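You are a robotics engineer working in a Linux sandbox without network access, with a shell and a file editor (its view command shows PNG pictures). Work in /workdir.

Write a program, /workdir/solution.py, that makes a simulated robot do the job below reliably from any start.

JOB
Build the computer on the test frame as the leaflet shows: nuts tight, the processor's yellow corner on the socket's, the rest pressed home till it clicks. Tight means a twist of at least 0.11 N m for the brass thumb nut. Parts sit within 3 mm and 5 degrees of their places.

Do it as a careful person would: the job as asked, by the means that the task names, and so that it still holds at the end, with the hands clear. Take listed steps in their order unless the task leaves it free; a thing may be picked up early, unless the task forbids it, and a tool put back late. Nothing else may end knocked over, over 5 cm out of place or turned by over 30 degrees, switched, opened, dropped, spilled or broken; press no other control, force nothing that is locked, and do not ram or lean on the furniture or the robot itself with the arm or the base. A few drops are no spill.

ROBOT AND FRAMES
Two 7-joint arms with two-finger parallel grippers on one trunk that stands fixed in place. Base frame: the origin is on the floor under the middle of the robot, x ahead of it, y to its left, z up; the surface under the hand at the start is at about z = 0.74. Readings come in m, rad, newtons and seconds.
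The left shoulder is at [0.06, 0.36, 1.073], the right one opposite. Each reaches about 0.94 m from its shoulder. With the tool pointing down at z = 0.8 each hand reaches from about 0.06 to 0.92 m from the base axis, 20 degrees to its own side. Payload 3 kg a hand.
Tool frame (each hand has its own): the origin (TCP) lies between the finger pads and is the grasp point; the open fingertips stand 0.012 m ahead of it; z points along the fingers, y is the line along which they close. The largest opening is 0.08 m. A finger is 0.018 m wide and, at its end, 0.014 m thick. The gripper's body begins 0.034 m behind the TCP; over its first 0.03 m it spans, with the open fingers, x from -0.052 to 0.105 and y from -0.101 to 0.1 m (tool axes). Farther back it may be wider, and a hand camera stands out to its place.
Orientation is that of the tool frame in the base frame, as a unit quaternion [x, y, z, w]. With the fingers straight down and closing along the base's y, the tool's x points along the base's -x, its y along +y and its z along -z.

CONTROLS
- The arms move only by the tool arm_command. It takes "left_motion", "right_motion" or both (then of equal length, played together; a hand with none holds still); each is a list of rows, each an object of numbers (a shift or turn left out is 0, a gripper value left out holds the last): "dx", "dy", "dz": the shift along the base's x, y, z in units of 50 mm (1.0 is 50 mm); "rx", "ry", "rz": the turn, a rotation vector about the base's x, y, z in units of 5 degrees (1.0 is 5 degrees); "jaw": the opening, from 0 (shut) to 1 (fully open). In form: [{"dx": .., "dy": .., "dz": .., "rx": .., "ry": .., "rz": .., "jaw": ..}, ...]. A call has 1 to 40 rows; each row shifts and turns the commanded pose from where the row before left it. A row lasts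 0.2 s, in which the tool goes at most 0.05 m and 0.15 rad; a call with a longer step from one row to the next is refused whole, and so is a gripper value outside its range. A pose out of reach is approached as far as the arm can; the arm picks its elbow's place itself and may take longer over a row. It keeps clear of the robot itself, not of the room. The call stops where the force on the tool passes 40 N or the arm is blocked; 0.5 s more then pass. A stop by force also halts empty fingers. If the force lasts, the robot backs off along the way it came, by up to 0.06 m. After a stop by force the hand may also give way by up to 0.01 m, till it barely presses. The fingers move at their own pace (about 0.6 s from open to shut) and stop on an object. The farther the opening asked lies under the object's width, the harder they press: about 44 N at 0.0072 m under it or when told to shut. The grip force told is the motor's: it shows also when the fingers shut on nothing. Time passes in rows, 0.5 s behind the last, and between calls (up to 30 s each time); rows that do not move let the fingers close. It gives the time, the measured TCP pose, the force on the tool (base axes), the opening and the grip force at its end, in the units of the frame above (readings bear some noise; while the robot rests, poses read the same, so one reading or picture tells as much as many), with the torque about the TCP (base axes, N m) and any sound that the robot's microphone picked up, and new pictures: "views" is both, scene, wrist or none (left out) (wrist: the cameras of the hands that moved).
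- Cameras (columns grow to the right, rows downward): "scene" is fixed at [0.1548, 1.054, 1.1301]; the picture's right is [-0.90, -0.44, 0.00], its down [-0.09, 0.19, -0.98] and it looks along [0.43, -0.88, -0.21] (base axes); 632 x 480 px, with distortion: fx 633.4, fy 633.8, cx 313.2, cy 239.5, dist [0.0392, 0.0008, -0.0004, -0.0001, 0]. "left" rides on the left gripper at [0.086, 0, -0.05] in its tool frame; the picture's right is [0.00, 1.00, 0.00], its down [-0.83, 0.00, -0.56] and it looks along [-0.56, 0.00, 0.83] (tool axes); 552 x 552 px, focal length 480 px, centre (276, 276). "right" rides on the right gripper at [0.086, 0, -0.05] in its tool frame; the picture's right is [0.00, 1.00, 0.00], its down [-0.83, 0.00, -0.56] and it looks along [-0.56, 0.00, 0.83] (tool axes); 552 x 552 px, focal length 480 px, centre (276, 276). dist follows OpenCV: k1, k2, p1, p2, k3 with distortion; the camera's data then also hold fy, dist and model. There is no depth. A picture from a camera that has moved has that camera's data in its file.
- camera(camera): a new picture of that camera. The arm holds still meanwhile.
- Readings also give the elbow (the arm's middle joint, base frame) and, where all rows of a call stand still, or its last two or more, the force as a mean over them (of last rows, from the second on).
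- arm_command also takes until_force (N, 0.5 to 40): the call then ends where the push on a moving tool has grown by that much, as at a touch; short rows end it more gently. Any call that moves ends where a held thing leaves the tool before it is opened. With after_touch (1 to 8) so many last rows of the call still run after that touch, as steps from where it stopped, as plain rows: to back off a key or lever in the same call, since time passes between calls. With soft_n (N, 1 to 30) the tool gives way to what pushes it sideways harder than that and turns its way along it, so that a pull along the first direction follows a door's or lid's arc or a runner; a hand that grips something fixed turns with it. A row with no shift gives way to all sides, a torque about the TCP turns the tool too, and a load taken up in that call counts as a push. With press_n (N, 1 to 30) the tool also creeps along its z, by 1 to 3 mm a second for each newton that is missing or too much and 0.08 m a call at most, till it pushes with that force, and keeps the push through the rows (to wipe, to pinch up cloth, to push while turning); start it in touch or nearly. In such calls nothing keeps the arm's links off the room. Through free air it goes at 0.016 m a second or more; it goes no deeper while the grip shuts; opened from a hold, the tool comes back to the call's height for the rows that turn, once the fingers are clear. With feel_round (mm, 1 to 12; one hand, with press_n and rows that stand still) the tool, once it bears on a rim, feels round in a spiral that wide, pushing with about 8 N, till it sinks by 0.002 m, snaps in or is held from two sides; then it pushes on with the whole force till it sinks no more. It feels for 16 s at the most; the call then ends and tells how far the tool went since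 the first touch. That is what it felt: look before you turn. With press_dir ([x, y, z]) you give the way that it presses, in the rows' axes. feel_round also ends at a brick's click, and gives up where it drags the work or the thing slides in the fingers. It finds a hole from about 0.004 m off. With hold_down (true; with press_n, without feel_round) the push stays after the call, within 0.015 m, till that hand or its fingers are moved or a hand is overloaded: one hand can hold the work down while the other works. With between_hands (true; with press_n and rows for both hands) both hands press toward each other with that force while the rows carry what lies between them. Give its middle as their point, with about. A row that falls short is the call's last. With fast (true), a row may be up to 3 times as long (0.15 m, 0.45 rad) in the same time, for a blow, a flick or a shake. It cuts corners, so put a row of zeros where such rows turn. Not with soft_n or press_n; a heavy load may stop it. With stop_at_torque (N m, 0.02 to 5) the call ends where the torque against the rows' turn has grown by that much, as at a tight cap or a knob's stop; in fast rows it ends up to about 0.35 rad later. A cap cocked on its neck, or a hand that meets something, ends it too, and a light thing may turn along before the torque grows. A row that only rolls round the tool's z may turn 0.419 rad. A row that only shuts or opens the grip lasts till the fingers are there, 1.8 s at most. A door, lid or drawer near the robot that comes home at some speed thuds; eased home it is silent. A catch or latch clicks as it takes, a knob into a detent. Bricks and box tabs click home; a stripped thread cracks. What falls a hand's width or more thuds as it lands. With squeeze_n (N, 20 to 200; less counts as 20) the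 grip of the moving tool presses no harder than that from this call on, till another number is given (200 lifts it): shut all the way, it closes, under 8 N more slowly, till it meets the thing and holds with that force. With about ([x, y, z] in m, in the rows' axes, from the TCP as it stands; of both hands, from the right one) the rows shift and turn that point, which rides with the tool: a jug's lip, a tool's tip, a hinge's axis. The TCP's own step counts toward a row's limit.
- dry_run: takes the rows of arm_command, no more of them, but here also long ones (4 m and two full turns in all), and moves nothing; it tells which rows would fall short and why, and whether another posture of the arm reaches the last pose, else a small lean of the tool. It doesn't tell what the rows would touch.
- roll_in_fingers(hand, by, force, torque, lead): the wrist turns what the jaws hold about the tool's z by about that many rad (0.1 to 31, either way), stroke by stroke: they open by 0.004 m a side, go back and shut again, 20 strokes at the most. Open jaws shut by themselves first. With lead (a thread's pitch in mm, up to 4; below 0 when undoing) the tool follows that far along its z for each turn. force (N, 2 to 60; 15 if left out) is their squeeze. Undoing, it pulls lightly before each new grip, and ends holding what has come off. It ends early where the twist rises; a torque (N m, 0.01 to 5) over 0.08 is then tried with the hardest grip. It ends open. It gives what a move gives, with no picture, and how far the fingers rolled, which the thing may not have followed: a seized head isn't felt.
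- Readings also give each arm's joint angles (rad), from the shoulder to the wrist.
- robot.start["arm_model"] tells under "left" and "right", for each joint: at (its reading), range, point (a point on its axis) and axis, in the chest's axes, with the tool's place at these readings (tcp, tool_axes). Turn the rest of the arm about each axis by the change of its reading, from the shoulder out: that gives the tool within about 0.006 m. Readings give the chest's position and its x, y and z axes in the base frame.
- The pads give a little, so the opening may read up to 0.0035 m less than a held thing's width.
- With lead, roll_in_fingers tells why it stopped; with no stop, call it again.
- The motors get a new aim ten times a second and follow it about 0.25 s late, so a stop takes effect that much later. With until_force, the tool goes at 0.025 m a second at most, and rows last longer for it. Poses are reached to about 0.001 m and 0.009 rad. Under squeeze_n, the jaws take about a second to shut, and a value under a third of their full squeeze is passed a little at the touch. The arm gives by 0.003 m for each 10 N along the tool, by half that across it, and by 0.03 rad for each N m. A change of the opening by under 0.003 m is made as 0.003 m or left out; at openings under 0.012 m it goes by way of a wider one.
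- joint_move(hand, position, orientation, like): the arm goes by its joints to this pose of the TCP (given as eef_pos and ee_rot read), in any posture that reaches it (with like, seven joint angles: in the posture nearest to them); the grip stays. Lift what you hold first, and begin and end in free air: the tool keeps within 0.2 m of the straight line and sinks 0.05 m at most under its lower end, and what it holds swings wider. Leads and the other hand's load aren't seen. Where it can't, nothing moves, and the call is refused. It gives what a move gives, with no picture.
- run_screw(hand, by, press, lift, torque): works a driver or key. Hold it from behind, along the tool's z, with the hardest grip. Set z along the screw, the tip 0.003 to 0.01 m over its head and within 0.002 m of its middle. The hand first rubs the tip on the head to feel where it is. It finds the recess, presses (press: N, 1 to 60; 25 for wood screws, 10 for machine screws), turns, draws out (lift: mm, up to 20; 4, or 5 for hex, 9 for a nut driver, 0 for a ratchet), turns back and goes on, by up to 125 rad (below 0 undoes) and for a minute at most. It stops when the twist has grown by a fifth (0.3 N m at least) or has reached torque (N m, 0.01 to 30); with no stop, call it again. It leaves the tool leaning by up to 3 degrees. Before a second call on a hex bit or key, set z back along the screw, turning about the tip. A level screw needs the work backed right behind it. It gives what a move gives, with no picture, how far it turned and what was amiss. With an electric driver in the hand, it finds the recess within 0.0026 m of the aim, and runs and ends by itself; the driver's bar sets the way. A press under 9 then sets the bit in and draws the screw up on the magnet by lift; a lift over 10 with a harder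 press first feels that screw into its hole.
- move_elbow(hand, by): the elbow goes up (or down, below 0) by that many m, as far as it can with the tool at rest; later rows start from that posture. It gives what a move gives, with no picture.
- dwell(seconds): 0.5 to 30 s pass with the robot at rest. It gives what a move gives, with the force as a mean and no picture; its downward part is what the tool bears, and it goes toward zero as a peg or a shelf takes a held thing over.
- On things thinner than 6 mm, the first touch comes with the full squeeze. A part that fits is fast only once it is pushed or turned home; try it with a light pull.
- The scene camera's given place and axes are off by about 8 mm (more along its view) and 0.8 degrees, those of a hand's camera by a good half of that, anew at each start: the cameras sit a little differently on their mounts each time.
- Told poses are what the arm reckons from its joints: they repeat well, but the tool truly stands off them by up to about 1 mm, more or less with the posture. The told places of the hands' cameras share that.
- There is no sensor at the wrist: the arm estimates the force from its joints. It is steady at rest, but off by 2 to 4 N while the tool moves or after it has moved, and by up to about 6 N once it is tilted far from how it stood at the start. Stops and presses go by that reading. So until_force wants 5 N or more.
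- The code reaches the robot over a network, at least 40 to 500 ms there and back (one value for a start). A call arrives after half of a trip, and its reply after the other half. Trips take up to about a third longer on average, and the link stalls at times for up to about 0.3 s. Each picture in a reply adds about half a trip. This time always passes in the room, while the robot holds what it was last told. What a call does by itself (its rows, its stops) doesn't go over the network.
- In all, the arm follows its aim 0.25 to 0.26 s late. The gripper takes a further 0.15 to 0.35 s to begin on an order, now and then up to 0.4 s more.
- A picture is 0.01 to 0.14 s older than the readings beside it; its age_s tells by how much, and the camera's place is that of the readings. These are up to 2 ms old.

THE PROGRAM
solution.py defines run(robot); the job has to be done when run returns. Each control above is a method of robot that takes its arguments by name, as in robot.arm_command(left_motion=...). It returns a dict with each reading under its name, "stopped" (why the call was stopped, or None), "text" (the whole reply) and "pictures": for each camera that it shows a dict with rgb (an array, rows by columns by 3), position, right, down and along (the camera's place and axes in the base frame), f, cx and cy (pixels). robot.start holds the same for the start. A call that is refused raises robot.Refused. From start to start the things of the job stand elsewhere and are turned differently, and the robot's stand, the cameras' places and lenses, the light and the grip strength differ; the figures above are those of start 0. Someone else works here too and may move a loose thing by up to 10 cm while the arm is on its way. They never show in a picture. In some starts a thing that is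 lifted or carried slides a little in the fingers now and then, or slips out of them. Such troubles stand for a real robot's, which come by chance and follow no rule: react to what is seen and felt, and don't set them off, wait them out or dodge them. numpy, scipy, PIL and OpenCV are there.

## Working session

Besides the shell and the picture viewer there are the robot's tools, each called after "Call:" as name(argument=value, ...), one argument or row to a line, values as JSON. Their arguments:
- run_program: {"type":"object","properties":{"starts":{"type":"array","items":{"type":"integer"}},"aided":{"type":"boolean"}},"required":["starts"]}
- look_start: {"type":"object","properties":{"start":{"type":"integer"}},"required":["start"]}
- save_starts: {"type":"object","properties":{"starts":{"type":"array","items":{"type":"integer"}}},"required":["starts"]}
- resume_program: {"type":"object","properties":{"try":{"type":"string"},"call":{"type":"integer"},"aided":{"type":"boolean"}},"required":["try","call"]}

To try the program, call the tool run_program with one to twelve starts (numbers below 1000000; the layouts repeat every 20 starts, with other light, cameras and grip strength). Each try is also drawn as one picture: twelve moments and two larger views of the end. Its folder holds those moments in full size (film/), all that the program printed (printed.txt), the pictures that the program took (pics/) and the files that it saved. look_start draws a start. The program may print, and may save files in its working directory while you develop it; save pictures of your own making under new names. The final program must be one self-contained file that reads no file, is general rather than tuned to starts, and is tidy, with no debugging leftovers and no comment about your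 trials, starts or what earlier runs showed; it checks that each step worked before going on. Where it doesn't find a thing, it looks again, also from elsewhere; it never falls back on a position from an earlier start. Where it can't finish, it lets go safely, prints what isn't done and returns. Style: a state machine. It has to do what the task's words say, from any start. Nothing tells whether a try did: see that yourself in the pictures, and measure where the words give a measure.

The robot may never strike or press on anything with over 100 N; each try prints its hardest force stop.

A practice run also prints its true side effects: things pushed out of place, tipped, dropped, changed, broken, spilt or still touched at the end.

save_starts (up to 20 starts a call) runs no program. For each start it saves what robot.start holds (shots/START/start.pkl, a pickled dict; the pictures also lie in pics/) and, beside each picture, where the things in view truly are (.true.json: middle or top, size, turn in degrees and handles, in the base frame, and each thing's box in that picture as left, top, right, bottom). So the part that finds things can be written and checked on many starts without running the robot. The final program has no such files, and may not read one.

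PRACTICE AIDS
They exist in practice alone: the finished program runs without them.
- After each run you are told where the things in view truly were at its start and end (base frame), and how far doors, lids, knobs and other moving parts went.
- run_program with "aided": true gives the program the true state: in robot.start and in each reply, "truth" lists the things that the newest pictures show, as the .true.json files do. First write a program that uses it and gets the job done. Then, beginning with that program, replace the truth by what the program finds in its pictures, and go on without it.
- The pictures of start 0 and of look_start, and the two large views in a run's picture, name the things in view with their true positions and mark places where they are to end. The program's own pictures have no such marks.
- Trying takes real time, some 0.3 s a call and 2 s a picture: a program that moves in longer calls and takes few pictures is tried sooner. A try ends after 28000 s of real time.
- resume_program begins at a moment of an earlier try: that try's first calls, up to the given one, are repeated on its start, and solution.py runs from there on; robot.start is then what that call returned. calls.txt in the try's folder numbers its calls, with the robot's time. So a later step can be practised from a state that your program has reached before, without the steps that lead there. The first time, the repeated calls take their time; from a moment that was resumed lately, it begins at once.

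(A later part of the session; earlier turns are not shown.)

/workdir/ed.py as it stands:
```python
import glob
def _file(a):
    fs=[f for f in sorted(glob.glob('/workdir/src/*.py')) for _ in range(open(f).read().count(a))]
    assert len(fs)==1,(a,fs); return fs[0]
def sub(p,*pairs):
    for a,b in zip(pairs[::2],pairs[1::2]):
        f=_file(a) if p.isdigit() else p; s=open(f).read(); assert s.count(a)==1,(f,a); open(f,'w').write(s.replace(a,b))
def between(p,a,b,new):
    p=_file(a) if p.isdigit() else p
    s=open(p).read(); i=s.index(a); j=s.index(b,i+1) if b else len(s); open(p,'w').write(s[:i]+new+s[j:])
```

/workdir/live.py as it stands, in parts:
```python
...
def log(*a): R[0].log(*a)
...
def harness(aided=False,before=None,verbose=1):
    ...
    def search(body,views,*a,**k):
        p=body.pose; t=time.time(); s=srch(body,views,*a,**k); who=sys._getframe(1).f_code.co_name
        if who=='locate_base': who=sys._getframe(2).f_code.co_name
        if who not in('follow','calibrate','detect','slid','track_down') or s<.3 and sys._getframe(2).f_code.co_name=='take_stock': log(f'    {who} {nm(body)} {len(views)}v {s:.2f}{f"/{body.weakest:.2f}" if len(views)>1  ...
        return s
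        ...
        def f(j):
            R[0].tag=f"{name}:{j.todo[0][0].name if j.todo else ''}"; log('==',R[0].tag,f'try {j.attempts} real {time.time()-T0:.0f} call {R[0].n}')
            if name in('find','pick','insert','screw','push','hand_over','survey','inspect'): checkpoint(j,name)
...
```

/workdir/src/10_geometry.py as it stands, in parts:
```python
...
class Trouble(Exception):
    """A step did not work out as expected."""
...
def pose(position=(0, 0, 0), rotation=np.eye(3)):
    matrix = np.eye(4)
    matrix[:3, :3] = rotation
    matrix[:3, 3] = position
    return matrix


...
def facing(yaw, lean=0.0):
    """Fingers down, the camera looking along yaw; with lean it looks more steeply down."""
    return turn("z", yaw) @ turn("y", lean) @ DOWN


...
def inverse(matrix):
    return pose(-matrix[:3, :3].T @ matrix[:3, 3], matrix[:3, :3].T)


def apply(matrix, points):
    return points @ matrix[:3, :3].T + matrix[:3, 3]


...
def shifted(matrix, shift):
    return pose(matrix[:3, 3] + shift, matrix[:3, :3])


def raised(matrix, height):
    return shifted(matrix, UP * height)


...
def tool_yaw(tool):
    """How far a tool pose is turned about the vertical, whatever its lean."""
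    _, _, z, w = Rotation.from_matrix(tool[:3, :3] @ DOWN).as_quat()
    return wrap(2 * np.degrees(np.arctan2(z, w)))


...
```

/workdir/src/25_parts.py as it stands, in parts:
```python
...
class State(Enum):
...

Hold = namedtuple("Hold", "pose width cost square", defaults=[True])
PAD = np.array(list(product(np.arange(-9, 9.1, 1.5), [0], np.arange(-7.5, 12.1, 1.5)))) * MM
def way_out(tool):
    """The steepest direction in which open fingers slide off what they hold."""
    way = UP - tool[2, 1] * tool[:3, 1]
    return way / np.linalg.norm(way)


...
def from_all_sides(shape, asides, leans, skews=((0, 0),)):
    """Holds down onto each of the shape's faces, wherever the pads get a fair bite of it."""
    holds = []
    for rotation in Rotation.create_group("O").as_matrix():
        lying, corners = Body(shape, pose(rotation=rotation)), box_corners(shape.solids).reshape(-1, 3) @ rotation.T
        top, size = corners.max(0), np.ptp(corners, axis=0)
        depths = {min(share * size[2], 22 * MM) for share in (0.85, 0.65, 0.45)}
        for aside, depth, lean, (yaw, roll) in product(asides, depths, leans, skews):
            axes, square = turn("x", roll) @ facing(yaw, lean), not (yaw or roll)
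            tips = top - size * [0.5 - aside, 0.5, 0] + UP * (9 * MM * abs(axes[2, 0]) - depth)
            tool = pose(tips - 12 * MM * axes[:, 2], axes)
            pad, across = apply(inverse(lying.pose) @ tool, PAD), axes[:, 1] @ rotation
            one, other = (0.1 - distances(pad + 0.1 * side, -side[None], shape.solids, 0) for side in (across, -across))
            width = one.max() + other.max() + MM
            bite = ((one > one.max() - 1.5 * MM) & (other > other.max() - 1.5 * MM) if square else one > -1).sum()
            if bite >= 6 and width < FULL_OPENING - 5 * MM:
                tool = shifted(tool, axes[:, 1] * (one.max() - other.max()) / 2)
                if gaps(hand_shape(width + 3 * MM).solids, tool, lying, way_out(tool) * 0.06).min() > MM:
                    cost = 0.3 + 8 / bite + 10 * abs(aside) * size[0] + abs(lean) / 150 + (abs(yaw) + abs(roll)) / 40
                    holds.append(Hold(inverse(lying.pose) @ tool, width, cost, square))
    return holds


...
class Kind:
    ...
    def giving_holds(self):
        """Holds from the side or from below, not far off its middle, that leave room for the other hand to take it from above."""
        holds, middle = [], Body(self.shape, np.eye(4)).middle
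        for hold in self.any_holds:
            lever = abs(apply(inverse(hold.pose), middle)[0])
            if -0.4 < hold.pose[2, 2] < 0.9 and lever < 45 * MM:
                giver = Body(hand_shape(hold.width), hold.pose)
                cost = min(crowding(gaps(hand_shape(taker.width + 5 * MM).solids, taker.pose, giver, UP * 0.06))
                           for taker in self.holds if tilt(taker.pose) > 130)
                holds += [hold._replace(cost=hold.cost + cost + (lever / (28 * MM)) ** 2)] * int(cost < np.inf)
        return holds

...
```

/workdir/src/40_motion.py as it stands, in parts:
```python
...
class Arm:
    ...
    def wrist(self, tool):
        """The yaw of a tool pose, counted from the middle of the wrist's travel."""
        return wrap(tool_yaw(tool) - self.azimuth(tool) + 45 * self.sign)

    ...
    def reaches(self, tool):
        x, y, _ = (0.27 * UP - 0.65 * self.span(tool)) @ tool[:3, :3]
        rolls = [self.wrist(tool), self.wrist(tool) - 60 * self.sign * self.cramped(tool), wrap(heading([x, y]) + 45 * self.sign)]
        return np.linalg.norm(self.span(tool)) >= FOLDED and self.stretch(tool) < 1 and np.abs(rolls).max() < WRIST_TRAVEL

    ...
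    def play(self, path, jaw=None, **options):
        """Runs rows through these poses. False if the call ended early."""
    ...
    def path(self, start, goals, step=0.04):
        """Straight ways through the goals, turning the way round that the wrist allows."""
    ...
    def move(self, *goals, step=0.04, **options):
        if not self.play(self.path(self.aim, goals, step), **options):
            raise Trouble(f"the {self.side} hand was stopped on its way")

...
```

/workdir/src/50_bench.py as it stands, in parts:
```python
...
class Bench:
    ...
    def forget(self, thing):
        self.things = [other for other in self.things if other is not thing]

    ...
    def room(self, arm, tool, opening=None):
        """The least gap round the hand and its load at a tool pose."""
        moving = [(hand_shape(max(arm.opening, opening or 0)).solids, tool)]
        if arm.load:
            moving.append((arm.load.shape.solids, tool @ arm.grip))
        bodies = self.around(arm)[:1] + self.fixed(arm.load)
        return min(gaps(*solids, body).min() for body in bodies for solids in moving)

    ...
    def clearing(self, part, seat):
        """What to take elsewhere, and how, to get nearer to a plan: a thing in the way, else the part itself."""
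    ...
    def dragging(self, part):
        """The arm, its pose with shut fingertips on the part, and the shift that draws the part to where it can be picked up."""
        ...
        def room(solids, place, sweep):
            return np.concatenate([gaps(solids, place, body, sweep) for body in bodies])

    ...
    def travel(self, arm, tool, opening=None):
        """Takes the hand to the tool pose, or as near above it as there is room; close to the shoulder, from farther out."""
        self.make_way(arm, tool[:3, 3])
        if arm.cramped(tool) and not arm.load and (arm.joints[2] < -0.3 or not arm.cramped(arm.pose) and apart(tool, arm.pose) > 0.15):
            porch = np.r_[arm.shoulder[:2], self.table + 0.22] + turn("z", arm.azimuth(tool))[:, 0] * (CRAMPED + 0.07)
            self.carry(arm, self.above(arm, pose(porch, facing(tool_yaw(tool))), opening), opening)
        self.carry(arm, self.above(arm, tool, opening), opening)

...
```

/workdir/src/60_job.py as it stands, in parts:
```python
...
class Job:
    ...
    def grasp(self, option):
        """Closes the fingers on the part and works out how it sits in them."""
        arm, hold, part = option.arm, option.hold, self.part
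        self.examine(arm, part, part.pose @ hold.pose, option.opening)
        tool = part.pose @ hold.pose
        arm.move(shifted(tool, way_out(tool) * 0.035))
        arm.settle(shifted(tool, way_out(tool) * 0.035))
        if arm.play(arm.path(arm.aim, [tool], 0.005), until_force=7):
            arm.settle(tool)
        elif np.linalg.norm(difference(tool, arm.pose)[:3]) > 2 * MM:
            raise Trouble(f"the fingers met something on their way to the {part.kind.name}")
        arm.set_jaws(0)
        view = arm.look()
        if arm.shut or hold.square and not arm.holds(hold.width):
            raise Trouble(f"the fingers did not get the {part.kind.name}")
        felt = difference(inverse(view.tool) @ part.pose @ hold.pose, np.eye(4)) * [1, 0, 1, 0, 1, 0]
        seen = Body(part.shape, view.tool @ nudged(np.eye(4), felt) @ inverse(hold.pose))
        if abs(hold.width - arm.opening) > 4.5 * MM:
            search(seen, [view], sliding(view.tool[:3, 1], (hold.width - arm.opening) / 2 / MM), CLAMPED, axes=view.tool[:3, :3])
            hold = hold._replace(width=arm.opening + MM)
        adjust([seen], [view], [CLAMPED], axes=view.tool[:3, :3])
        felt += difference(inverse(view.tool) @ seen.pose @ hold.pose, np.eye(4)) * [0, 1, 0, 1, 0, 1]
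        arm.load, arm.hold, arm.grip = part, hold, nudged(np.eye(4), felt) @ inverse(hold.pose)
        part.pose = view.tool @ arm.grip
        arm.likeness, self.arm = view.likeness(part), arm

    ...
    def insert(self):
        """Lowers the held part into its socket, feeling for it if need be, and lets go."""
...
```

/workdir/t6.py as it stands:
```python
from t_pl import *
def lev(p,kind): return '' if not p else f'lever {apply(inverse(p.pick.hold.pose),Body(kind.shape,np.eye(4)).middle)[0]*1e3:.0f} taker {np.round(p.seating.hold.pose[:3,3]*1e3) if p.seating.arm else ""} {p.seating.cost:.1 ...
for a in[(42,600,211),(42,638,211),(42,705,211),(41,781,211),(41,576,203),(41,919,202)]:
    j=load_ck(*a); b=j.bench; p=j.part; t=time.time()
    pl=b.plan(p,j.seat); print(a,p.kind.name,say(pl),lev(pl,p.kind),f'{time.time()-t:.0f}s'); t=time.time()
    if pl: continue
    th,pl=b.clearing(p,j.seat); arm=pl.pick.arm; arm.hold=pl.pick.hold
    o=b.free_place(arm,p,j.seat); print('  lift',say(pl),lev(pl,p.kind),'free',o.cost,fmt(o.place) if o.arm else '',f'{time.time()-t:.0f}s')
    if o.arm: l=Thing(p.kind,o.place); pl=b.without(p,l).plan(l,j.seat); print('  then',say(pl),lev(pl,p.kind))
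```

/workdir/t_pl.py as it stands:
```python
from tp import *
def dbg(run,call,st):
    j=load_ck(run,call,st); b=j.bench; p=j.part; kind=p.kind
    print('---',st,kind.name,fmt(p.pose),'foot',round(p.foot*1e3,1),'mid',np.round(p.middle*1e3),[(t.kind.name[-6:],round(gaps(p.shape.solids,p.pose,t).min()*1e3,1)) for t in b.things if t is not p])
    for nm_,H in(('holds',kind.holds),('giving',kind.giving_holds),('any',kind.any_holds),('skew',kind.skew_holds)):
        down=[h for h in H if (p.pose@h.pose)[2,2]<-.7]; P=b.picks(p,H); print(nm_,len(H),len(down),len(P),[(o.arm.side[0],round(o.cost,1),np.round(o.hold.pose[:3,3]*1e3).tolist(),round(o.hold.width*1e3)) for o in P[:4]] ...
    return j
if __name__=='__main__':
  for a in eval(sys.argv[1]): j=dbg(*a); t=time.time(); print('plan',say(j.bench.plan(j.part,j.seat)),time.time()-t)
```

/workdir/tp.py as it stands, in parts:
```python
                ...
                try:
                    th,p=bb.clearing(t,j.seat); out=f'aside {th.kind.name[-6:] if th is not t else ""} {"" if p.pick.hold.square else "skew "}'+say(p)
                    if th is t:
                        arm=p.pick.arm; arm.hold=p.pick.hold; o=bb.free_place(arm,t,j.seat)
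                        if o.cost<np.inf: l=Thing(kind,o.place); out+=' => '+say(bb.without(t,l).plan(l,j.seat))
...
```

```bash
cd /workdir; export OMP_NUM_THREADS=1; python3 - <<'E'
from ed import *
sub('25','lever = abs(apply(inverse(hold.pose), middle)[0])','lever = np.linalg.norm(apply(inverse(hold.pose), middle)[::2])')
E
sed -i 's/middle)\[0\]\*1e3:.0f}/middle)[0]*1e3:.0f} at {np.round(p.pick.hold.pose[:3,3]*1e3)}/' t6.py; python3 t6.py; cat > tp2.py <<'E'
s=open('tp.py').read()
s=s.replace("th,p=bb.clearing(t,j.seat); out=","th,p=bb.clearing(t,j.seat)\n                    if p is None: a,tool,sh=bb.dragging(t); print(start,name,f,np.round(t.middle*1e3),'DRAG',np.round(sh*1e3),f'{time.time()-t0:.0f}s',flush=True); continue\n                    out=")
open('tp.py','w').write(s)
E
python3 tp2.py; (python3 tp.py "memory,graphics" 5 > a.txt 2>&1 &) ; python3 tp.py "nut,processor,cooler,sink,fan" 5 2>&1 | cut -c1-190; sleep 20; cut -c1-190 a.txt
```

```text
(42, 600, 211) memory module l c3.0 rise 0z lean 44 | give take r c0.4 rise -90x lean 0 lever -3 at [13. -8. 16.] taker [ 0. 27. 31.] 3.8 4s
(42, 638, 211) memory module r c7.0 rise 0z lean 17 | give take l c0.2 rise -90x lean 0 lever 38 at [-13. -43.  16.] taker [ 0. 27. 31.] 4.1 0s
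(42, 705, 211) memory module r c2.7 rise 0z lean 1 | give take l c1.4 rise -90x lean 0 lever -20 at [-11.  20.  16.] taker [  0. -47.  31.] 5.2 1s
(41, 781, 211) graphics card r c2.4 rise 0z lean 21 | give take l c0.4 rise -90y lean 0 lever -17 at [21. 12. 34.] taker [-32.  -0.  60.] 0.9 2s
(41, 576, 203) memory module NONE  1s
  lift r c3.4 rise -20z lean 14 lever 0 at [-9.  0. 23.] taker  inf free 5.796264843604894 440.16 201.50 747.25 / -5.17 90.00 0.00 10s
  then l c3.1 rise 0z lean 0 | give take r c1.0 rise -90x lean 0 lever 20 at [-11.  20.  16.] taker [  0. -47.  31.] 2.0
(41, 919, 202) memory module NONE  0s
  lift l c3.0 rise 0z lean 1 lever -58 at [-11. -58.  16.] taker  inf free 5.143795002245175 556.44 305.35 747.25 / -3.44 90.00 0.00 2s
  then l c4.3 rise 0z lean 0 | give take r c1.1 rise -90x lean 0 lever 20 at [-11.  20.  16.] taker [  0. -47.  31.] 2.4
40 nut side [609.  83. 772.] aside  l c1.2 rise 0z lean 0 => r c3.8 rise 20y lean 20 | give take l c1.0 rise -90x lean 5 12s
40 nut side [669. 141. 757.] l c3.4 rise 20y lean 20 | give take r c1.0 rise -90x lean 5 1s
40 nut flip [693. 189. 752.] l c2.4 rise 60y lean 30 | give take r c0.3 rise -90x lean 45 1s
47 nut side [470. 135. 747.] aside  l c1.0 rise 0y lean 0 => r c2.7 rise 0y lean 0 | give take l c1.8 rise -90y lean 0 8s
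47 nut side [421. 118. 756.] r c3.3 rise 0y lean 0 | give take l c1.8 rise -90y lean 0 0s
47 nut flip [433.  60. 774.] r c2.6 rise 60y lean 30 | give take l c0.4 rise -90x lean 45 1s
52 nut side [431. 128. 747.] aside  l c1.1 rise 0y lean 0 => r c2.7 rise 0y lean 0 | give take l c1.8 rise -90y lean 0 8s
52 nut side [450. 124. 747.] aside  l c1.1 rise 0y lean 0 => r c2.7 rise 0y lean 0 | give take l c1.8 rise -90y lean 0 8s
52 nut flip [401.  82. 759.] r c4.6 rise 46x lean 44 | give take l c1.1 rise -90y lean 31 1s
40 processor flip [ 526. -255.  780.] r c2.3 rise 60x lean 30 | give take l c0.3 rise -90y lean 45 1s
40 processor up [746.  10. 783.] l c0.6 rise -90y lean 0 0s
47 processor flip [ 396. -168.  753.] aside  r c1.6 rise 90y lean 0 => l c3.1 rise 60x lean 30 | give take r c0.3 rise -90y lean 45 7s
47 processor up [439. -96. 779.] r c0.9 rise -90y lean 0 0s
52 processor flip [ 368. -171.  751.] r c2.5 rise 60x lean 30 | give take l c0.3 rise -90y lean 45 0s
52 processor up [467. -88. 777.] r c1.2 rise -90y lean 0 0s
40 cooler side [637. -65. 791.] r c1.2 rise 0z lean 0 | give take l c0.5 rise -75y lean 15 5s
40 cooler side2 [ 699. -224.  755.] r c1.2 rise 0z lean 0 | give take l c0.4 rise -75x lean 15 1s
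40 cooler flip [648.   1. 778.] r c1.6 rise 60y lean 30 | give take l c0.2 rise -90x lean 45 1s
47 cooler side [ 485. -211.  758.] r c2.2 rise 0z lean 0 | give take l c0.5 rise -75y lean 15 1s
47 cooler side2 [ 502. -144.  763.] r c1.3 rise 0z lean 0 | give take l c0.4 rise -75x lean 15 1s
47 cooler flip [ 511. -108.  789.] r c1.3 rise 60y lean 30 | give take l c0.3 rise -90x lean 45 1s
52 cooler side [464. -34. 786.] r c1.3 rise 0z lean 0 | give take l c0.5 rise -75y lean 15 1s
52 cooler side2 [ 478. -158.  751.] r c1.1 rise 0z lean 0 | give take l c0.4 rise -75x lean 15 1s
52 cooler flip [430. -64. 784.] l c1.4 rise 60y lean 30 | give take r c0.3 rise -90x lean 45 1s
40 sink side [ 580. -270.  777.] l c1.9 rise 20y lean 20 | give take r c0.4 rise -90x lean 5 2s
40 sink flip [702. -53. 794.] r c1.2 rise 60y lean 30 | give take l c0.2 rise -90x lean 45 1s
47 sink side [ 388. -371.  772.] l c2.1 rise 20y lean 20 | give take r c0.3 rise -90x lean 5 0s
47 sink flip [ 406. -201.  790.] r c1.0 rise 60y lean 30 | give take l c0.2 rise -90x lean 45 1s
52 sink side [ 347. -362.  779.] l c2.1 rise 20y lean 20 | give take r c0.3 rise -90x lean 5 0s
52 sink flip [513.  26. 798.] r c1.0 rise 60x lean 30 | give take l c0.2 rise -90y lean 45 1s
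40 fan flip [ 663. -251.  784.] r c1.2 rise 60x lean 30 | give take l c0.2 rise -90y lean 45 6s
40 fan side [ 626. -394.  769.] r c0.9 rise 0z lean 0 | give take l c0.4 rise -75y lean 15 1s
47 fan flip [ 438. -391.  757.] r c1.3 rise 60x lean 30 | give take l c0.2 rise -90y lean 45 1s
47 fan side [481. -46. 797.] r c1.4 rise 20y lean 20 | give take l c0.3 rise -90x lean 5 1s
52 fan flip [493. -48. 782.] l c1.5 rise 60x lean 30 | give take r c0.2 rise -90y lean 45 1s
52 fan side [ 462. -245.  769.] r c1.7 rise 0z lean 15 | give take l c0.4 rise -75y lean 15 2s
40 memory side [ 601. -125.  754.] l c3.8 rise 0z lean 0 | give take r c0.9 rise -90x lean 0 3s
40 memory side [ 594. -128.  768.] l c2.6 rise 0z lean 30 | give take r c0.7 rise -90x lean 0 2s
47 memory side [ 407. -122.  778.] r c1.9 rise 0z lean 0 | give take l c0.9 rise -90x lean 0 1s
47 memory side [ 348. -154.  758.] r c2.1 rise 0z lean 0 | give take l c0.9 rise -90x lean 0 1s
52 memory side [ 400. -152.  754.] l c3.9 rise 0z lean 0 | give take r c0.9 rise -90x lean 0 1s
52 memory side [427. -72. 784.] r c2.0 rise 0z lean 0 | give take l c0.9 rise -90x lean 0 1s
40 graphics side2 [ 667. -225.  763.] r c1.4 rise 0z lean 44 | give take l c0.4 rise -90y lean 0 2s
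40 graphics side2 [ 711. -381.  766.] r c1.3 rise 0z lean 44 | give take l c0.4 rise -90y lean 0 0s
47 graphics side2 [ 509. -292.  766.] l c1.8 rise 0z lean 44 | give take r c0.3 rise -90y lean 0 1s
47 graphics side2 [ 525. -206.  760.] r c2.6 rise 0z lean 30 | give take l c0.6 rise -90y lean 0 1s
52 graphics side2 [ 531. -188.  760.] r c2.3 rise 0z lean 30 | give take l c0.9 rise -90y lean 0 1s
52 graphics side2 [ 462. -252.  763.] r c1.3 rise 0z lean 44 | give take l c0.4 rise -90y lean 0 1s
```

Call:
resume_program(
  try="041_start211",
  call=577,
)

```text
start 211: the program ran to its end; ended at 2383 s after 348 calls; force stops 0; side effects: none; picture: runs/043_start211/film.png
truly, at the start (base frame, m): test frame middle [0.505, 0.023, 0.758], turned -91.0 degrees; mainboard middle [0.463, 0.283, 0.77], turned -95.0 degrees; processor middle [0.388, -0.33, 0.755], turned -85.0 degrees; brass thumb nut middle [0.6, 0.361, 0.752], turned -95.0 degrees; brass thumb nut middle [0.596, 0.307, 0.752], turned -95.0 degrees; brass thumb nut middle [0.591, 0.252, 0.752], turned -95.0 degrees; brass thumb nut middle [0.586, 0.197, 0.752], turned -95.0 degrees; processor heat sink middle [0.396, -0.405, 0.762], turned -85.0 degrees; processor fan middle [0.486, -0.396, 0.751], turned -85.0 degrees; copper chipset cooler middle [0.545, -0.22, 0.752], turned -85.0 degrees; yellow power module middle [0.474, -0.322, 0.761], turned -85.0 degrees; red memory module middle [0.414, -0.222, 0.761], turned -85.0 degrees; red memory module middle [0.418, -0.262, 0.761], turned -85.0 degrees; purple graphics card middle [0.585, -0.347, 0.78], turned -85.0 degrees; black mainboard tray middle [0.495, 0.3, 0.746], turned -95.0 degrees; beige component tray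 middle [0.478, -0.312, 0.749], turned -85.0 degrees
truly, at the end (base frame, m): test frame middle [0.505, 0.023, 0.758], turned -91.0 degrees; mainboard middle [0.504, 0.023, 0.781], turned -91.0 degrees; brass thumb nut middle [0.6, 0.362, 0.752], turned -95.0 degrees; brass thumb nut middle [0.596, 0.307, 0.752], turned -95.0 degrees; brass thumb nut middle [0.591, 0.252, 0.752], turned -95.0 degrees; brass thumb nut middle [0.586, 0.197, 0.752], turned -95.0 degrees; processor heat sink middle [0.526, 0.043, 0.792], turned -91.0 degrees; processor fan middle [0.526, 0.043, 0.812], turned -91.0 degrees; copper chipset cooler middle [0.468, 0.043, 0.775], turned 89.0 degrees; yellow power module middle [0.503, -0.052, 0.783], turned -90.0 degrees; red memory module middle [0.515, -0.03, 0.784], turned -91.0 degrees; red memory module middle [0.516, -0.007, 0.783], turned -91.0 degrees; purple graphics card middle [0.432, 0.028, 0.803], turned -91.0 degrees; beige component tray middle [0.478, -0.312, 0.749], turned -85.0 degrees; black mainboard tray middle [0.495, 0.3, 0.746], turned -95.0 degrees
Trouble in hand_over: the left hand was stopped on its way.
Trouble in hand_over: the left hand was stopped on its way.
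Fitted: memory module.
Trouble in insert: TEST DROP.
Fitted: graphics card.
The computer is built.
```

```bash
cd /workdir; cut -c1-250 runs/043_start211/log.txt | grep -E "^(==|!!|DROP|    plan|    grip|    held|    on seat)|stopped|thud" | head -120
```

```text
== pick:memory module try 1 real 0 call 0
== drag:memory module try 1 real 6 call 0
    on seat memory module 96.21 -54.52 -23.19 / -121.62 -89.74 117.07 0.6
== find:memory module try 2 real 32 call 6
== pick:memory module try 2 real 114 call 23
    grip 0.60 0.08 0.21 / -0.21 -0.54 0.48 367
    plan memory module 3.15 left hold 12.61 -8.34 16.40 / -134.00 0.00 -90.00 open 45.6 yaw 175 | 0.32 right hold 0.00 27.00 31.00 / -90.00 0.00 0.00 open 17.6 yaw 44 | 3.76 right hold 0.00 27.00 31.00 / -90.00 0.00 0.00 open 8.8 yaw 179
== hand_over:memory module try 2 real 149 call 41
#42 t=1473 l arm_ motion=38 | 422.0 -125.2 957.3 ypr -166.2 40.2 0.1 F [-1.5, 0.4, 1.0] T [0.24, -0.2, -0.08] w 0.0/24 heard: thud stopped in row 10 (left hand): the held thing left the tool; the commanded pose is now the measured one
!! TROUBLE hand_over the left hand was stopped on its way
== recover:memory module try 3 real 151 call 42
== find:memory module try 3 real 151 call 43
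== pick:memory module try 3 real 346 call 62
== drag:memory module try 3 real 348 call 62
    on seat memory module -1.57 -162.48 -23.55 / -74.15 -89.04 -14.63 0.54
== find:memory module try 4 real 371 call 68
== pick:memory module try 4 real 457 call 86
    grip -0.15 0.04 0.22 / -0.24 -0.36 -0.13 381
    plan memory module 1.34 right hold 11.03 0.00 16.40 / -90.00 0.00 -90.00 open 45.6 yaw 90 | none | none
== set_aside:memory module try 4 real 480 call 95
    on seat memory module -302.02 -89.43 -20.00 / -138.07 -89.61 44.05 0.52
== find:memory module try 5 real 494 call 101
== pick:memory module try 5 real 584 call 119
    grip 0.01 3.02 0.26 / 0.19 -0.24 0.23 373
    plan memory module 2.35 left hold 12.32 58.17 16.62 / -90.00 0.00 -90.00 open 46.0 yaw 85 | none | none
== set_aside:memory module try 5 real 610 call 129
    on seat memory module -334.20 -82.13 -20.13 / -39.60 -89.81 -54.05 0.52
== find:memory module try 6 real 619 call 134
== pick:memory module try 6 real 701 call 152
    grip 0.19 0.19 0.01 / -0.31 -0.01 -0.19 334
    plan memory module 3.02 left hold 11.03 19.83 16.40 / -90.00 0.00 -90.00 open 41.6 yaw 85 | 0.95 right hold 0.00 -47.00 31.00 / 90.00 0.00 0.00 open 17.6 yaw -180 | 4.72 right hold 0.00 -47.00 31.00 / 90.00 0.00 0.00 open 8.8 yaw -1
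== hand_over:memory module try 6 real 737 call 169
#170 t=1928 l arm_ motion=20 | 455.0 201.0 957.0 ypr 61.3 -0.1 -0.2 F [1.0, 0.2, 0.9] T [0.06, 0.2, 0.04] w 0.0/24 heard: thud stopped in row 10 (left hand): the held thing left the tool; the commanded pose is now the measured one
!! TROUBLE hand_over the left hand was stopped on its way
== recover:memory module try 7 real 739 call 170
== find:memory module try 7 real 739 call 171
== pick:memory module try 7 real 832 call 187
    grip -0.39 0.08 -0.20 / 0.13 0.36 -0.37 379
    plan memory module 2.62 left hold -12.62 6.00 16.40 / 60.00 0.00 -90.00 open 45.6 yaw -132 | 0.85 right hold 0.00 -47.00 31.00 / 90.00 0.00 0.00 open 17.6 yaw 30 | 4.78 right hold 0.00 -47.00 31.00 / 90.00 0.00 0.00 open 8.8 yaw -1
== hand_over:memory module try 7 real 871 call 204
    held -0.39 0.08 -0.20 / 0.13 0.36 -0.37 0.49
    grip 0.10 -0.01 0.51 / -0.07 -0.22 0.05 343
== insert:memory module try 7 real 901 call 221
    held 0.10 -0.01 0.51 / -0.07 -0.22 0.05 0.34
    held 0.10 -0.01 0.51 / -0.07 -0.22 0.05 0.31
    on seat memory module 0.17 -0.31 5.20 / -0.56 0.41 -0.01 0.53
    on seat memory module -0.07 -0.21 5.00 / -0.44 0.29 -0.01 0.53
#237 t=2114 r arm_ motion=3 ress_n=16 ss_dir=[0, 0, -1] _round=4 | 466.5 -30.8 798.8 ypr -0.9 -1.7 0.7 F [0.7, 2.8, -2.7] T [-0.11, 0.03, 0.13] w 5.4/31 the right tool went since the first touch: [-0.0034, -0.0026, -0.0049] stopped in row 3 (right ha
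    on seat memory module 2.05 -2.53 1.62 / -0.09 0.77 1.93 0.53
== inspect:memory module try 7 real 948 call 239
    on seat memory module 0.35 -1.27 5.51 / 0.26 1.03 3.07 0.55
== push:memory module try 7 real 954 call 244
== inspect:memory module try 7 real 966 call 256
    on seat memory module -0.00 0.25 1.32 / 0.08 1.45 0.62 0.57
== choose:memory module try 7 real 972 call 261
== find:graphics card try 0 real 972 call 261
== pick:graphics card try 0 real 977 call 264
    grip -0.19 0.10 0.26 / -0.14 -0.24 -0.00 380
    plan graphics card 0.16 right hold 0.00 -0.20 60.00 / 180.00 0.00 0.00 open 29.0 yaw 96 | none | 0.20 right hold 0.00 -0.20 60.00 / 180.00 0.00 0.00 open 29.0 yaw 89
== insert:graphics card try 0 real 996 call 277
DROPPED graphics card 0.29
!! TROUBLE insert TEST DROP
== recover:graphics card try 1 real 999 call 279
== find:graphics card try 1 real 999 call 279
== pick:graphics card try 1 real 1095 call 296
    grip -0.40 0.22 0.16 / -0.10 -0.25 -0.21 389
    plan graphics card 2.31 right hold 21.42 8.20 33.60 / 160.00 0.00 90.00 open 79.2 yaw 81 | 0.44 left hold -32.00 -0.20 60.00 / 0.00 0.00 0.00 open 29.0 yaw -160 | 0.97 left hold -32.00 -0.20 60.00 / 0.00 0.00 0.00 open 29.0 yaw -91
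== hand_over:graphics card try 1 real 1129 call 314
    held -0.40 0.22 0.16 / -0.10 -0.25 -0.21 0.22
    grip 0.22 0.05 0.12 / -0.02 0.18 0.01 342
== insert:graphics card try 1 real 1161 call 331
    held 0.22 0.05 0.12 / -0.02 0.18 0.01 0.38
    held 0.22 0.05 0.12 / -0.02 0.18 0.01 0.4
    on seat graphics card -0.27 -0.49 2.00 / -0.22 0.02 -0.14 0.38
    on seat graphics card -0.57 -0.40 0.70 / -0.22 0.02 -0.14 0.38
== inspect:graphics card try 1 real 1184 call 341
    on seat graphics card -1.09 0.87 -0.04 / 0.81 0.13 -0.08 0.39
== choose:graphics card try 1 real 1190 call 346
== finish: try 0 real 1190 call 346
```

```bash
cd /workdir; sed -n '/^#234 /,/^== choose/p' runs/043_start211/log.txt | cut -c1-420 | grep -v -E "shot|examine|locate"; for f in runs/040*/log.txt runs/041*/log.txt; do awk '/^== /{s=$2} /on seat memory/{printf "%s %s %s %s | ", substr(s,1,4), $5,$6,$7} /^== choose:memory/{print ""}' $f; done | cut -c1-200
```

```text
#234 t=2096 r arm_ motion=2 | 470.2 -28.3 812.4 ypr -1.3 0.5 0.3 F [-1.1, 0.5, -1.0] T [0.07, 0.02, 0.13] w 5.4/31
    settled -0.10 -0.17 0.19 / -0.41 -0.23 0.44
#235 t=2099 r arm_ motion=12 ress_n=5 ss_dir=[0, 0, -1] | 469.8 -28.4 804.0 ypr -1.4 0.2 0.3 F [-1.2, 0.4, 4.3] T [0.06, -0.02, 0.15] w 5.4/31
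    on seat memory module 0.17 -0.31 5.20 / -0.56 0.41 -0.01 0.53
#236 t=2102 r arm_ motion=12 ress_n=16 ss_dir=[0, 0, -1] | 469.9 -28.2 803.8 ypr -1.3 0.2 0.2 F [-4.6, -2.0, 15.6] T [0.02, 0.04, 0.15] w 5.4/31
    on seat memory module -0.07 -0.21 5.00 / -0.44 0.29 -0.01 0.53
#237 t=2114 r arm_ motion=3 ress_n=16 ss_dir=[0, 0, -1] _round=4 | 466.5 -30.8 798.8 ypr -0.9 -1.7 0.7 F [0.7, 2.8, -2.7] T [-0.11, 0.03, 0.13] w 5.4/31 the right tool went since the first touch: [-0.0034, -0.0026, -0.0049] stopped in row 3 (right hand): it sank and bears again, or is held from two sides; the commanded pose is now the measured one
    on seat memory module 2.05 -2.53 1.62 / -0.09 0.77 1.93 0.53
#238 t=2115 r arm_ motion=1 | 466.5 -30.7 798.7 ypr -0.9 -1.7 0.7 F [0.3, 2.9, -3.0] T [-0.16, 0.25, -0.04] w 8.7/0
#239 t=2117 r arm_ motion=5 | 466.7 -31.7 833.9 ypr -0.9 -1.7 0.7 F [0.2, 1.4, -3.4] T [0.0, 0.11, -0.01] w 8.7/0
== inspect:memory module try 7 real 948 call 239
#240 t=2118 r arm_ motion=3 | 465.9 -31.2 878.2 ypr -0.9 -1.7 0.7 F [0.4, 1.7, -4.1] T [-0.04, 0.2, -0.03] w 8.7/0
#241 t=2121 r arm_ motion=7 | 505.3 -76.4 878.0 ypr -1.0 0.2 -0.0 F [0.7, 1.7, -2.5] T [-0.08, 0.2, 0.12] w 80.1/0
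#243 t=2125 r arm_ motion=7 | 513.3 -31.9 848.5 ypr -1.0 0.2 -0.1 F [2.0, 0.6, -0.7] T [0.11, 0.33, 0.12] w 80.1/0
    inspect base 2v 0.51/0.45 @ 504.26 22.74 765.82 / -90.95 -0.02 0.01 d -1.54 -1.25 -0.45 / -0.02 -0.01 -0.09 0.2s
    on seat memory module 0.35 -1.27 5.51 / 0.26 1.03 3.07 0.55
== push:memory module try 7 real 954 call 244
#245 t=2131 r arm_ motion=17 | 512.7 -31.5 842.4 ypr 89.0 -0.0 -0.2 F [0.3, 0.5, -0.4] T [0.05, 0.05, 0.16] w 0.0/24
#246 t=2132 r arm_ motion=1 | 512.7 -31.5 842.3 ypr 89.0 -0.0 -0.2 F [0.3, 0.5, -0.4] T [0.06, 0.07, 0.16] w 0.0/24
#247 t=2133 r arm_ motion=4 | 512.3 -31.6 820.3 ypr 89.0 -0.0 -0.2 F [-1.0, 1.7, -0.1] T [0.01, 0.01, 0.06] w 0.0/24
    settled 0.04 0.25 -0.32 / 0.00 0.16 0.02
#248 t=2134 r arm_ motion=2 views=none | 512.3 -31.7 818.6 ypr 89.0 -0.0 -0.2 F [0.2, 1.2, -1.0] T [0.1, 0.11, 0.04] w 0.0/24
#249 t=2135 r arm_ motion=2 views=none | 512.2 -31.7 817.4 ypr 89.0 -0.0 -0.2 F [0.1, 0.9, 0.2] T [0.08, 0.12, 0.14] w 0.0/24
#250 t=2136 r arm_ motion=2 views=none | 512.2 -31.2 817.2 ypr 89.1 -0.1 -0.4 F [-0.9, 0.6, 3.9] T [0.12, 0.07, 0.12] w 0.0/24
#251 t=2137 r arm_ motion=2 views=none | 512.5 -30.7 817.0 ypr 89.1 -0.1 -0.4 F [-2.1, 0.2, 6.2] T [0.11, -0.02, 0.1] w 0.0/24
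#252 t=2138 r arm_ motion=2 views=none | 512.6 -30.7 816.8 ypr 89.1 -0.2 -0.5 F [-3.2, 0.7, 7.8] T [0.12, 0.0, 0.09] w 0.0/24
#253 t=2139 r arm_ motion=2 views=none | 512.7 -30.7 815.8 ypr 89.0 -0.2 -0.6 F [-3.0, 0.0, 10.3] T [0.2, -0.13, 0.14] w 0.0/24
#254 t=2140 r arm_ motion=2 views=none | 512.8 -30.7 815.5 ypr 89.0 -0.2 -0.6 F [-3.6, -0.1, 12.0] T [0.18, -0.15, 0.14] w 0.0/25
#255 t=2141 r arm_ motion=2 views=none | 514.1 -31.2 812.7 ypr 89.0 -0.2 -0.6 F [-0.6, 2.0, 8.0] T [-0.07, 0.0, 0.14] w 0.0/24 heard: snap
#256 t=2142 r arm_ motion=2 | 513.9 -31.4 842.3 ypr 89.0 -0.2 -0.6 F [-0.4, 0.6, -2.3] T [0.09, -0.01, -0.03] w 0.0/24
== inspect:memory module try 7 real 966 call 256
#257 t=2143 r arm_ motion=2 | 513.9 -31.5 877.3 ypr 89.0 -0.2 -0.6 F [0.3, 0.2, -0.9] T [0.12, 0.06, 0.05] w 0.0/24
#258 t=2146 r arm_ motion=7 | 558.7 -39.6 877.3 ypr 89.1 -0.0 -0.2 F [0.3, 0.6, -0.7] T [0.04, 0.22, -0.04] w 79.8/0
#260 t=2150 r arm_ motion=7 | 512.8 -31.4 848.2 ypr 89.1 -0.0 -0.2 F [-0.3, 0.4, -0.8] T [0.01, 0.14, 0.09] w 79.8/0
    inspect base 2v 0.43/0.38 @ 503.57 22.77 765.79 / -90.85 0.09 -0.10 d -0.70 0.03 -0.03 / 0.09 0.10 0.10 0.2s
    on seat memory module -0.00 0.25 1.32 / 0.08 1.45 0.62 0.57
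== choose:memory module try 7 real 972 call 261
inse 0.57 -0.10 6.69 | inse 0.24 -1.25 0.29 | insp -0.16 -0.84 1.39 | insp 0.27 0.22 1.17 | 
inse 0.20 0.18 6.49 | inse 0.15 0.76 0.90 | insp -0.01 0.31 2.10 | insp -0.13 -0.17 1.07 | 
inse 0.01 -1.74 9.01 | inse -0.16 -2.70 5.25 | inse -0.56 0.57 4.76 | inse -0.70 0.44 4.24 | inse -1.36 -2.07 5.08 | inse -0.50 -0.09 4.83 | inse -0.80 -0.24 2.29 | insp 0.06 4.81 3.35 | insp 2.90 0.6
inse 0.15 0.64 6.34 | inse -0.12 1.45 1.33 | insp 0.12 0.73 2.14 | insp -0.11 0.03 1.25 | 
inse -0.23 -0.63 6.18 | inse -0.11 -1.21 1.19 | insp 1.28 -1.09 5.02 | insp 0.04 0.60 0.23 | 
inse 0.09 0.75 5.47 | inse -0.26 1.61 0.55 | insp 0.48 0.55 1.93 | insp 0.24 -0.04 1.35 | 
inse -0.15 0.56 4.43 | inse -0.10 -0.08 -0.31 | insp 0.12 -1.28 2.65 | insp -1.22 0.22 0.37 | 
inse -0.25 0.51 5.87 | inse -0.07 1.12 1.16 | insp 0.08 0.95 2.61 | insp 1.22 -0.54 2.40 | 
inse 0.18 0.91 2.42 | inse 0.76 0.41 -2.34 | insp 0.48 0.67 2.35 | insp 0.34 -0.68 0.89 | 
inse 0.11 0.04 5.25 | inse -0.07 0.50 0.04 | insp 0.33 0.84 1.28 | 
inse 0.17 0.05 6.85 | inse -0.48 -0.22 -0.27 | insp -0.17 -1.43 0.90 | insp -0.21 0.08 0.53 | 
inse 0.34 -0.18 5.47 | inse -0.21 0.69 0.45 | insp 0.92 0.25 2.08 | insp 0.85 -0.38 1.38 | 
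inse -0.35 -0.47 5.22 | inse -0.48 -0.65 0.52 | insp 0.20 -0.75 3.54 | insp -0.49 0.48 0.03 | 
inse -0.75 -0.06 5.66 | inse -0.95 1.00 0.78 | insp -0.22 0.91 2.25 | insp 0.06 0.44 0.32 | 
inse 0.21 0.17 5.45 | inse -0.21 -1.10 0.06 | insp 0.12 -0.74 3.32 | insp -0.27 -0.45 0.03 | 
```

```bash
cd /workdir; export OMP_NUM_THREADS=1; python3 - <<'E'
from ed import *
sub('25','Hold = namedtuple("Hold", "pose width cost square", defaults=[True])','''# dig: how much lower the fingertips may go, right down to what a thin part lies on.
Hold = namedtuple("Hold", "pose width cost square dig", defaults=[True, 0.0])''',
'holds.append(Hold(inverse(lying.pose) @ tool, width, cost, square))','holds.append(Hold(inverse(lying.pose) @ tool, width, cost, square, min(size[2] - depth, 2 * MM) * (size[2] < 9 * MM)))')
sub('60','''        tool = part.pose @ hold.pose
        arm.move(shifted(tool, way_out(tool) * 0.035))''','''        tool = part.pose @ hold.pose
        tool = shifted(tool, -way_out(tool) * hold.dig)
        arm.move(shifted(tool, way_out(tool) * 0.035))''')
E
grep -n "def processor_shape" -A32 src/20_shapes.py; grep -n "def memory_shape" -A26 src/20_shapes.py;  grep -n "def hand_shape" -B2 -A16 src/20_shapes.py; python3 - <<'E'
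from dev import *
for k in PARTS[1:]: print(k.name,sorted({round(h.dig*1e3,1) for h in k.any_holds}))
E
```

```text
98:def processor_shape():
99-    plate, lid = box(0, 0, 37.4, 37.4, 0, 1.6), box(0, 0, 29.6, 29.6, 1.6, 4.2)
100-    marks = [((-14, -3, 4.2), (-3, -14, 4.2)), ((-18, -13, 1.6), (-13, -18, 1.6))]
101-    return Shape([plate, lid], rim(plate) + rim(lid) + marks, 1.5, grey=dots(box(3, 3, 14, 14, 4.2, 4.2)),
102-                 green=dots(box(16.8, 0, 0, 28, 1.6, 1.6), box(0, 16.8, 28, 0, 1.6, 1.6)),
103-                 yellow=np.r_[dots(box(-11.5, -11.5, 3, 3, 4.2, 4.2))[::2], dots(box(-16.9, -16.9, 0.6, 0.6, 1.6, 1.6))[::2]])
104-
105-
106-def cooler_shape():
107-    block = box(0, 0, 27.9, 22, 0, 15.8)
108-    lines = wire(block)[4:]
109-    for k in range(-3, 4):
110-        lines += rectangle(4.32 * k, 0, 2.2, 22, 15.8)
111-    return Shape([block], lines, 2, metal=dots(box(0, 0, 17.3, 14, 15.8, 15.8)))
112-
113-
114-def sink_shape():
115-    block = box(0, 0, 51.8, 51.8, 0, 29.7)
116-    solids, lines = corner_clips(0, 0, 27.7, 11, 28, 35.4)
117-    for i in range(-4, 5):
118-        for j in range(-4, 5):
119-            if max(abs(i), abs(j)) == 4 and min(abs(i), abs(j)) < 3:
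120-                lines += rectangle(6.25 * i, 6.25 * j, 4.3, 4.3, 29.7)
121-    return Shape(solids + [block], lines + wire(block)[4:], grey=dots(box(0, 0, 37.5, 37.5, 29.7, 29.7)))
122-
123-
124-def fan_shape():
125-    block = box(0, 0, 50, 50, 0, 15)
126-    return Shape([block * [1, 1, 0.9]], wire(block) + circle(0, 0, 23.3, 15, 40) + circle(0, 0, 9, 14.4, 20), 2,
127-                 orange=dots(box(0, 0, 9, 9, 14.4, 14.4)), grey=dots(box(0, 0, 43, 43, 15, 15))[[0, 2, 6, 8]])
128-
129-
130-def power_shape():
136:def memory_shape(ends=7):
137-    stick, label = box(0, 0, 5.6, 132.2, 6.7, 32.7), box(0, 45.1, 6.5, 30.1, 14, 33.15)
138-    lines = wire(label) + rim(stick) + wire(stick)[8:] + ends * crosswise(stick, label)
139-    return Shape([stick, label], lines, 2.5,
140-                 red=dots(box(0, -20, 1, 80, 32.7, 32.7), *[box(x, -20, 0, 80, 16, 28) for x in (-2.8, 2.8)]),
141-                 grey=dots(box(0, 45, 1, 20, 33.15, 33.15), *[box(x, 45, 0, 20, 18, 28) for x in (-3.25, 3.25)]))
142-
143-
144-def card_shape(ends=2):
145-    plate, shroud = box(0, 6.1, 118, 3.9, 7.8, 66.7), box(-0.1, -2.2, 100.4, 12.7, 14.4, 63.8)
146-    bracket, contacts = box(-59.5, -0.2, 1.2, 17, 13, 72.1), box(-1.6, 6.1, 82, 1.6, 0.5, 7.8)
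147-    fan = [((ax, -8.55, az), (bx, -8.55, bz)) for (ax, az, _), (bx, bz, _) in circle(10, 38.1, 20.9, 0, 32)]
148-    lines = wire(plate) + wire(shroud) + wire(bracket) + fan + ends * (3 * crosswise(plate) + crosswise(shroud))
149-    return Shape([plate, shroud, bracket, contacts], lines, 3,
150-                 purple=dots(box(0, -2.5, 80, 4, 64, 64), box(-30, -8.55, 25, 0, 22, 56)), green=dots(box(0, 8.05, 90, 0, 20, 58)))
151-
152-
153-def all_round(shape, solids=(), lines=(), **paint):
154-    """The shape with what shows of it only when it has toppled."""
155-    more, both = Shape(solids, lines, 2, **paint), copy(shape)
156-    both.solids, both.points, both.tangents = (np.r_[getattr(shape, name), getattr(more, name)] for name in ("solids", "points", "tangents"))
157-    both.paint = {colour: np.concatenate([s.paint[colour] for s in (shape, more) if colour in s.paint]) for colour in {*shape.paint, *more.paint}}
158-    return both
159-
160-
161-def toppled_nut():
162-    sides = [((0, side * radius, low), (0, side * radius, high)) for side in (-1, 1) for radius, low, high in ((8.1, 4.5, 15.5), (4.6, 0, 4.2))]
23-
24-
25:def hand_shape(opening):
26-    """The gripper with its camera and wrist, in the tool's frame."""
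27-    solids = [box(0, 0, 44, 202, -45, -34), box(0, 0, 62, 202, -110, -45), box(-40, 0, 24, 30, -110, -44),
28-              box(50, 0, 40, 30, -105, -55), box(86, 0, 38, 44, -80, -34), box(0, 0, 120, 120, -300, -110)]
29-    for side in (-1, 1):
30-        for thickness, low, high in ((14.2, -7, 12), (18.7, -13, -7), (22.8, -19, -13), (26.3, -34, -19)):
31-            solids.append(box(0, side * (opening / MM + thickness) / 2, 18 if high > 0 else 21, thickness, low, high))
32-    return Shape(solids)
33-
34-
35-def tray_shape(colour, fittings):
36-    solids, lines = [box(0, 0, 260, 283, 0, FLOOR), *fittings], []
37-    for side in (-1, 1):
38-        solids += [box(side * 127.5, 0, 5, 283, 0, 11), box(0, side * 139, 260, 5, 0, 11)]
39-        lines += [((side * 130, -128, 11), (side * 130, 128, 11)), ((-116, side * 141.5, 11), (116, side * 141.5, 11))]
40-    return Shape(solids, lines, 6, **{colour: dots(*[box(x, 0, 0, 220, 4, 4) for x in (-115, 115)], box(0, 0, 160, 250, 4, 4))})
41-
thumb nut [np.float64(0.0)]
processor [np.float64(0.0), np.float64(0.6), np.float64(1.5), np.float64(2.0)]
chipset cooler [np.float64(0.0)]
heat sink [np.float64(0.0)]
fan [np.float64(0.0)]
power module [np.float64(0.0)]
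memory module [np.float64(0.0), np.float64(1.0), np.float64(2.0)]
graphics card [np.float64(0.0)]
```

```bash
cd /workdir; rm -rf src_043; cp -r src src_043; cat > stub_drop4.py <<'E'
import sys,os,re; sys.path.insert(0,'/workdir')
import live
from live import *
start=int(re.search(r'start(\d+)',os.getcwd())[1]); rng=np.random.default_rng(start)
SETS=[[PROCESSOR,PROCESSOR,COOLER,MEMORY],[NUT,PROCESSOR,PROCESSOR,MEMORY],[PROCESSOR,PROCESSOR,COOLER,POWER],[PROCESSOR,COOLER,MEMORY,MEMORY]]
DROPS=list(SETS[start%4]); ALL=list(DROPS)
ins,choose,fin=Job.insert,Job.choose,Job.finish
def chooser(j):
    st=choose(j)
    j.todo=[t for t in j.todo if t[0] is BOARD or t[0] in DROPS]
    return st if j.todo else State.FINISH
def finisher(j):
    if len(j.todo)>1 and j.todo[0][0] is not BOARD and not any(a.load for a in j.bench.arms):
        k=j.todo.pop(0)[0]; log('!! GAVE UP',k.name); j.part=None
        while k in DROPS: DROPS.remove(k)
        return State.CHOOSE
    return fin(j)
def drop(j):
    b,arm,part=j.bench,j.arm,j.part; kind=part.kind
    if kind not in DROPS: return ins(j)
    first=DROPS.count(kind)==ALL.count(kind); DROPS.remove(kind)
    goal=raised(j.base.pose@j.on_base@inverse(arm.grip),(kind.rim+45+rng.uniform(0,30)+30*first*(kind is PROCESSOR))*MM)
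    s=rng.uniform(0.1,1); home=(j.origin if j.origin is not None else part.pose)[:3,3]; T=shifted(goal,(home-goal[:3,3])*[1,1,0]*(1-s)); way=goal[:3,3]-home; way[2]=0
    T=pose(T[:3,3],facing(tool_yaw(arm.pose)+s*(arm.wrist(goal)-arm.wrist(arm.pose)))); b.travel(arm,T)
    if kind is PROCESSOR and first:
        U=pose(arm.aim[:3,3],facing(tool_yaw(arm.aim),45))
        if arm.reaches(U) and b.room(arm,U)>.01: arm.play(arm.path(arm.aim,[U]))
    arm.load=None; arm.play(arm.path(arm.aim,[shifted(arm.aim,way/np.linalg.norm(way)*.025)],.005),jaw=min(arm.opening+.012,.08))
    b.forget(part); log('DROPPED',kind.name,round(s,2)); j.attempts=0; raise Trouble('TEST DROP')
def screw(j): return State.CHOOSE
Job.insert=drop; Job.choose=chooser; Job.finish=finisher; Job.screw=screw
for f,n in((drop,'insert'),(chooser,'choose'),(finisher,'finish')): f.__name__=n
run=live.harness(aided=False)
E
cp stub_drop4.py solution.py
```

```text
(no output)
```

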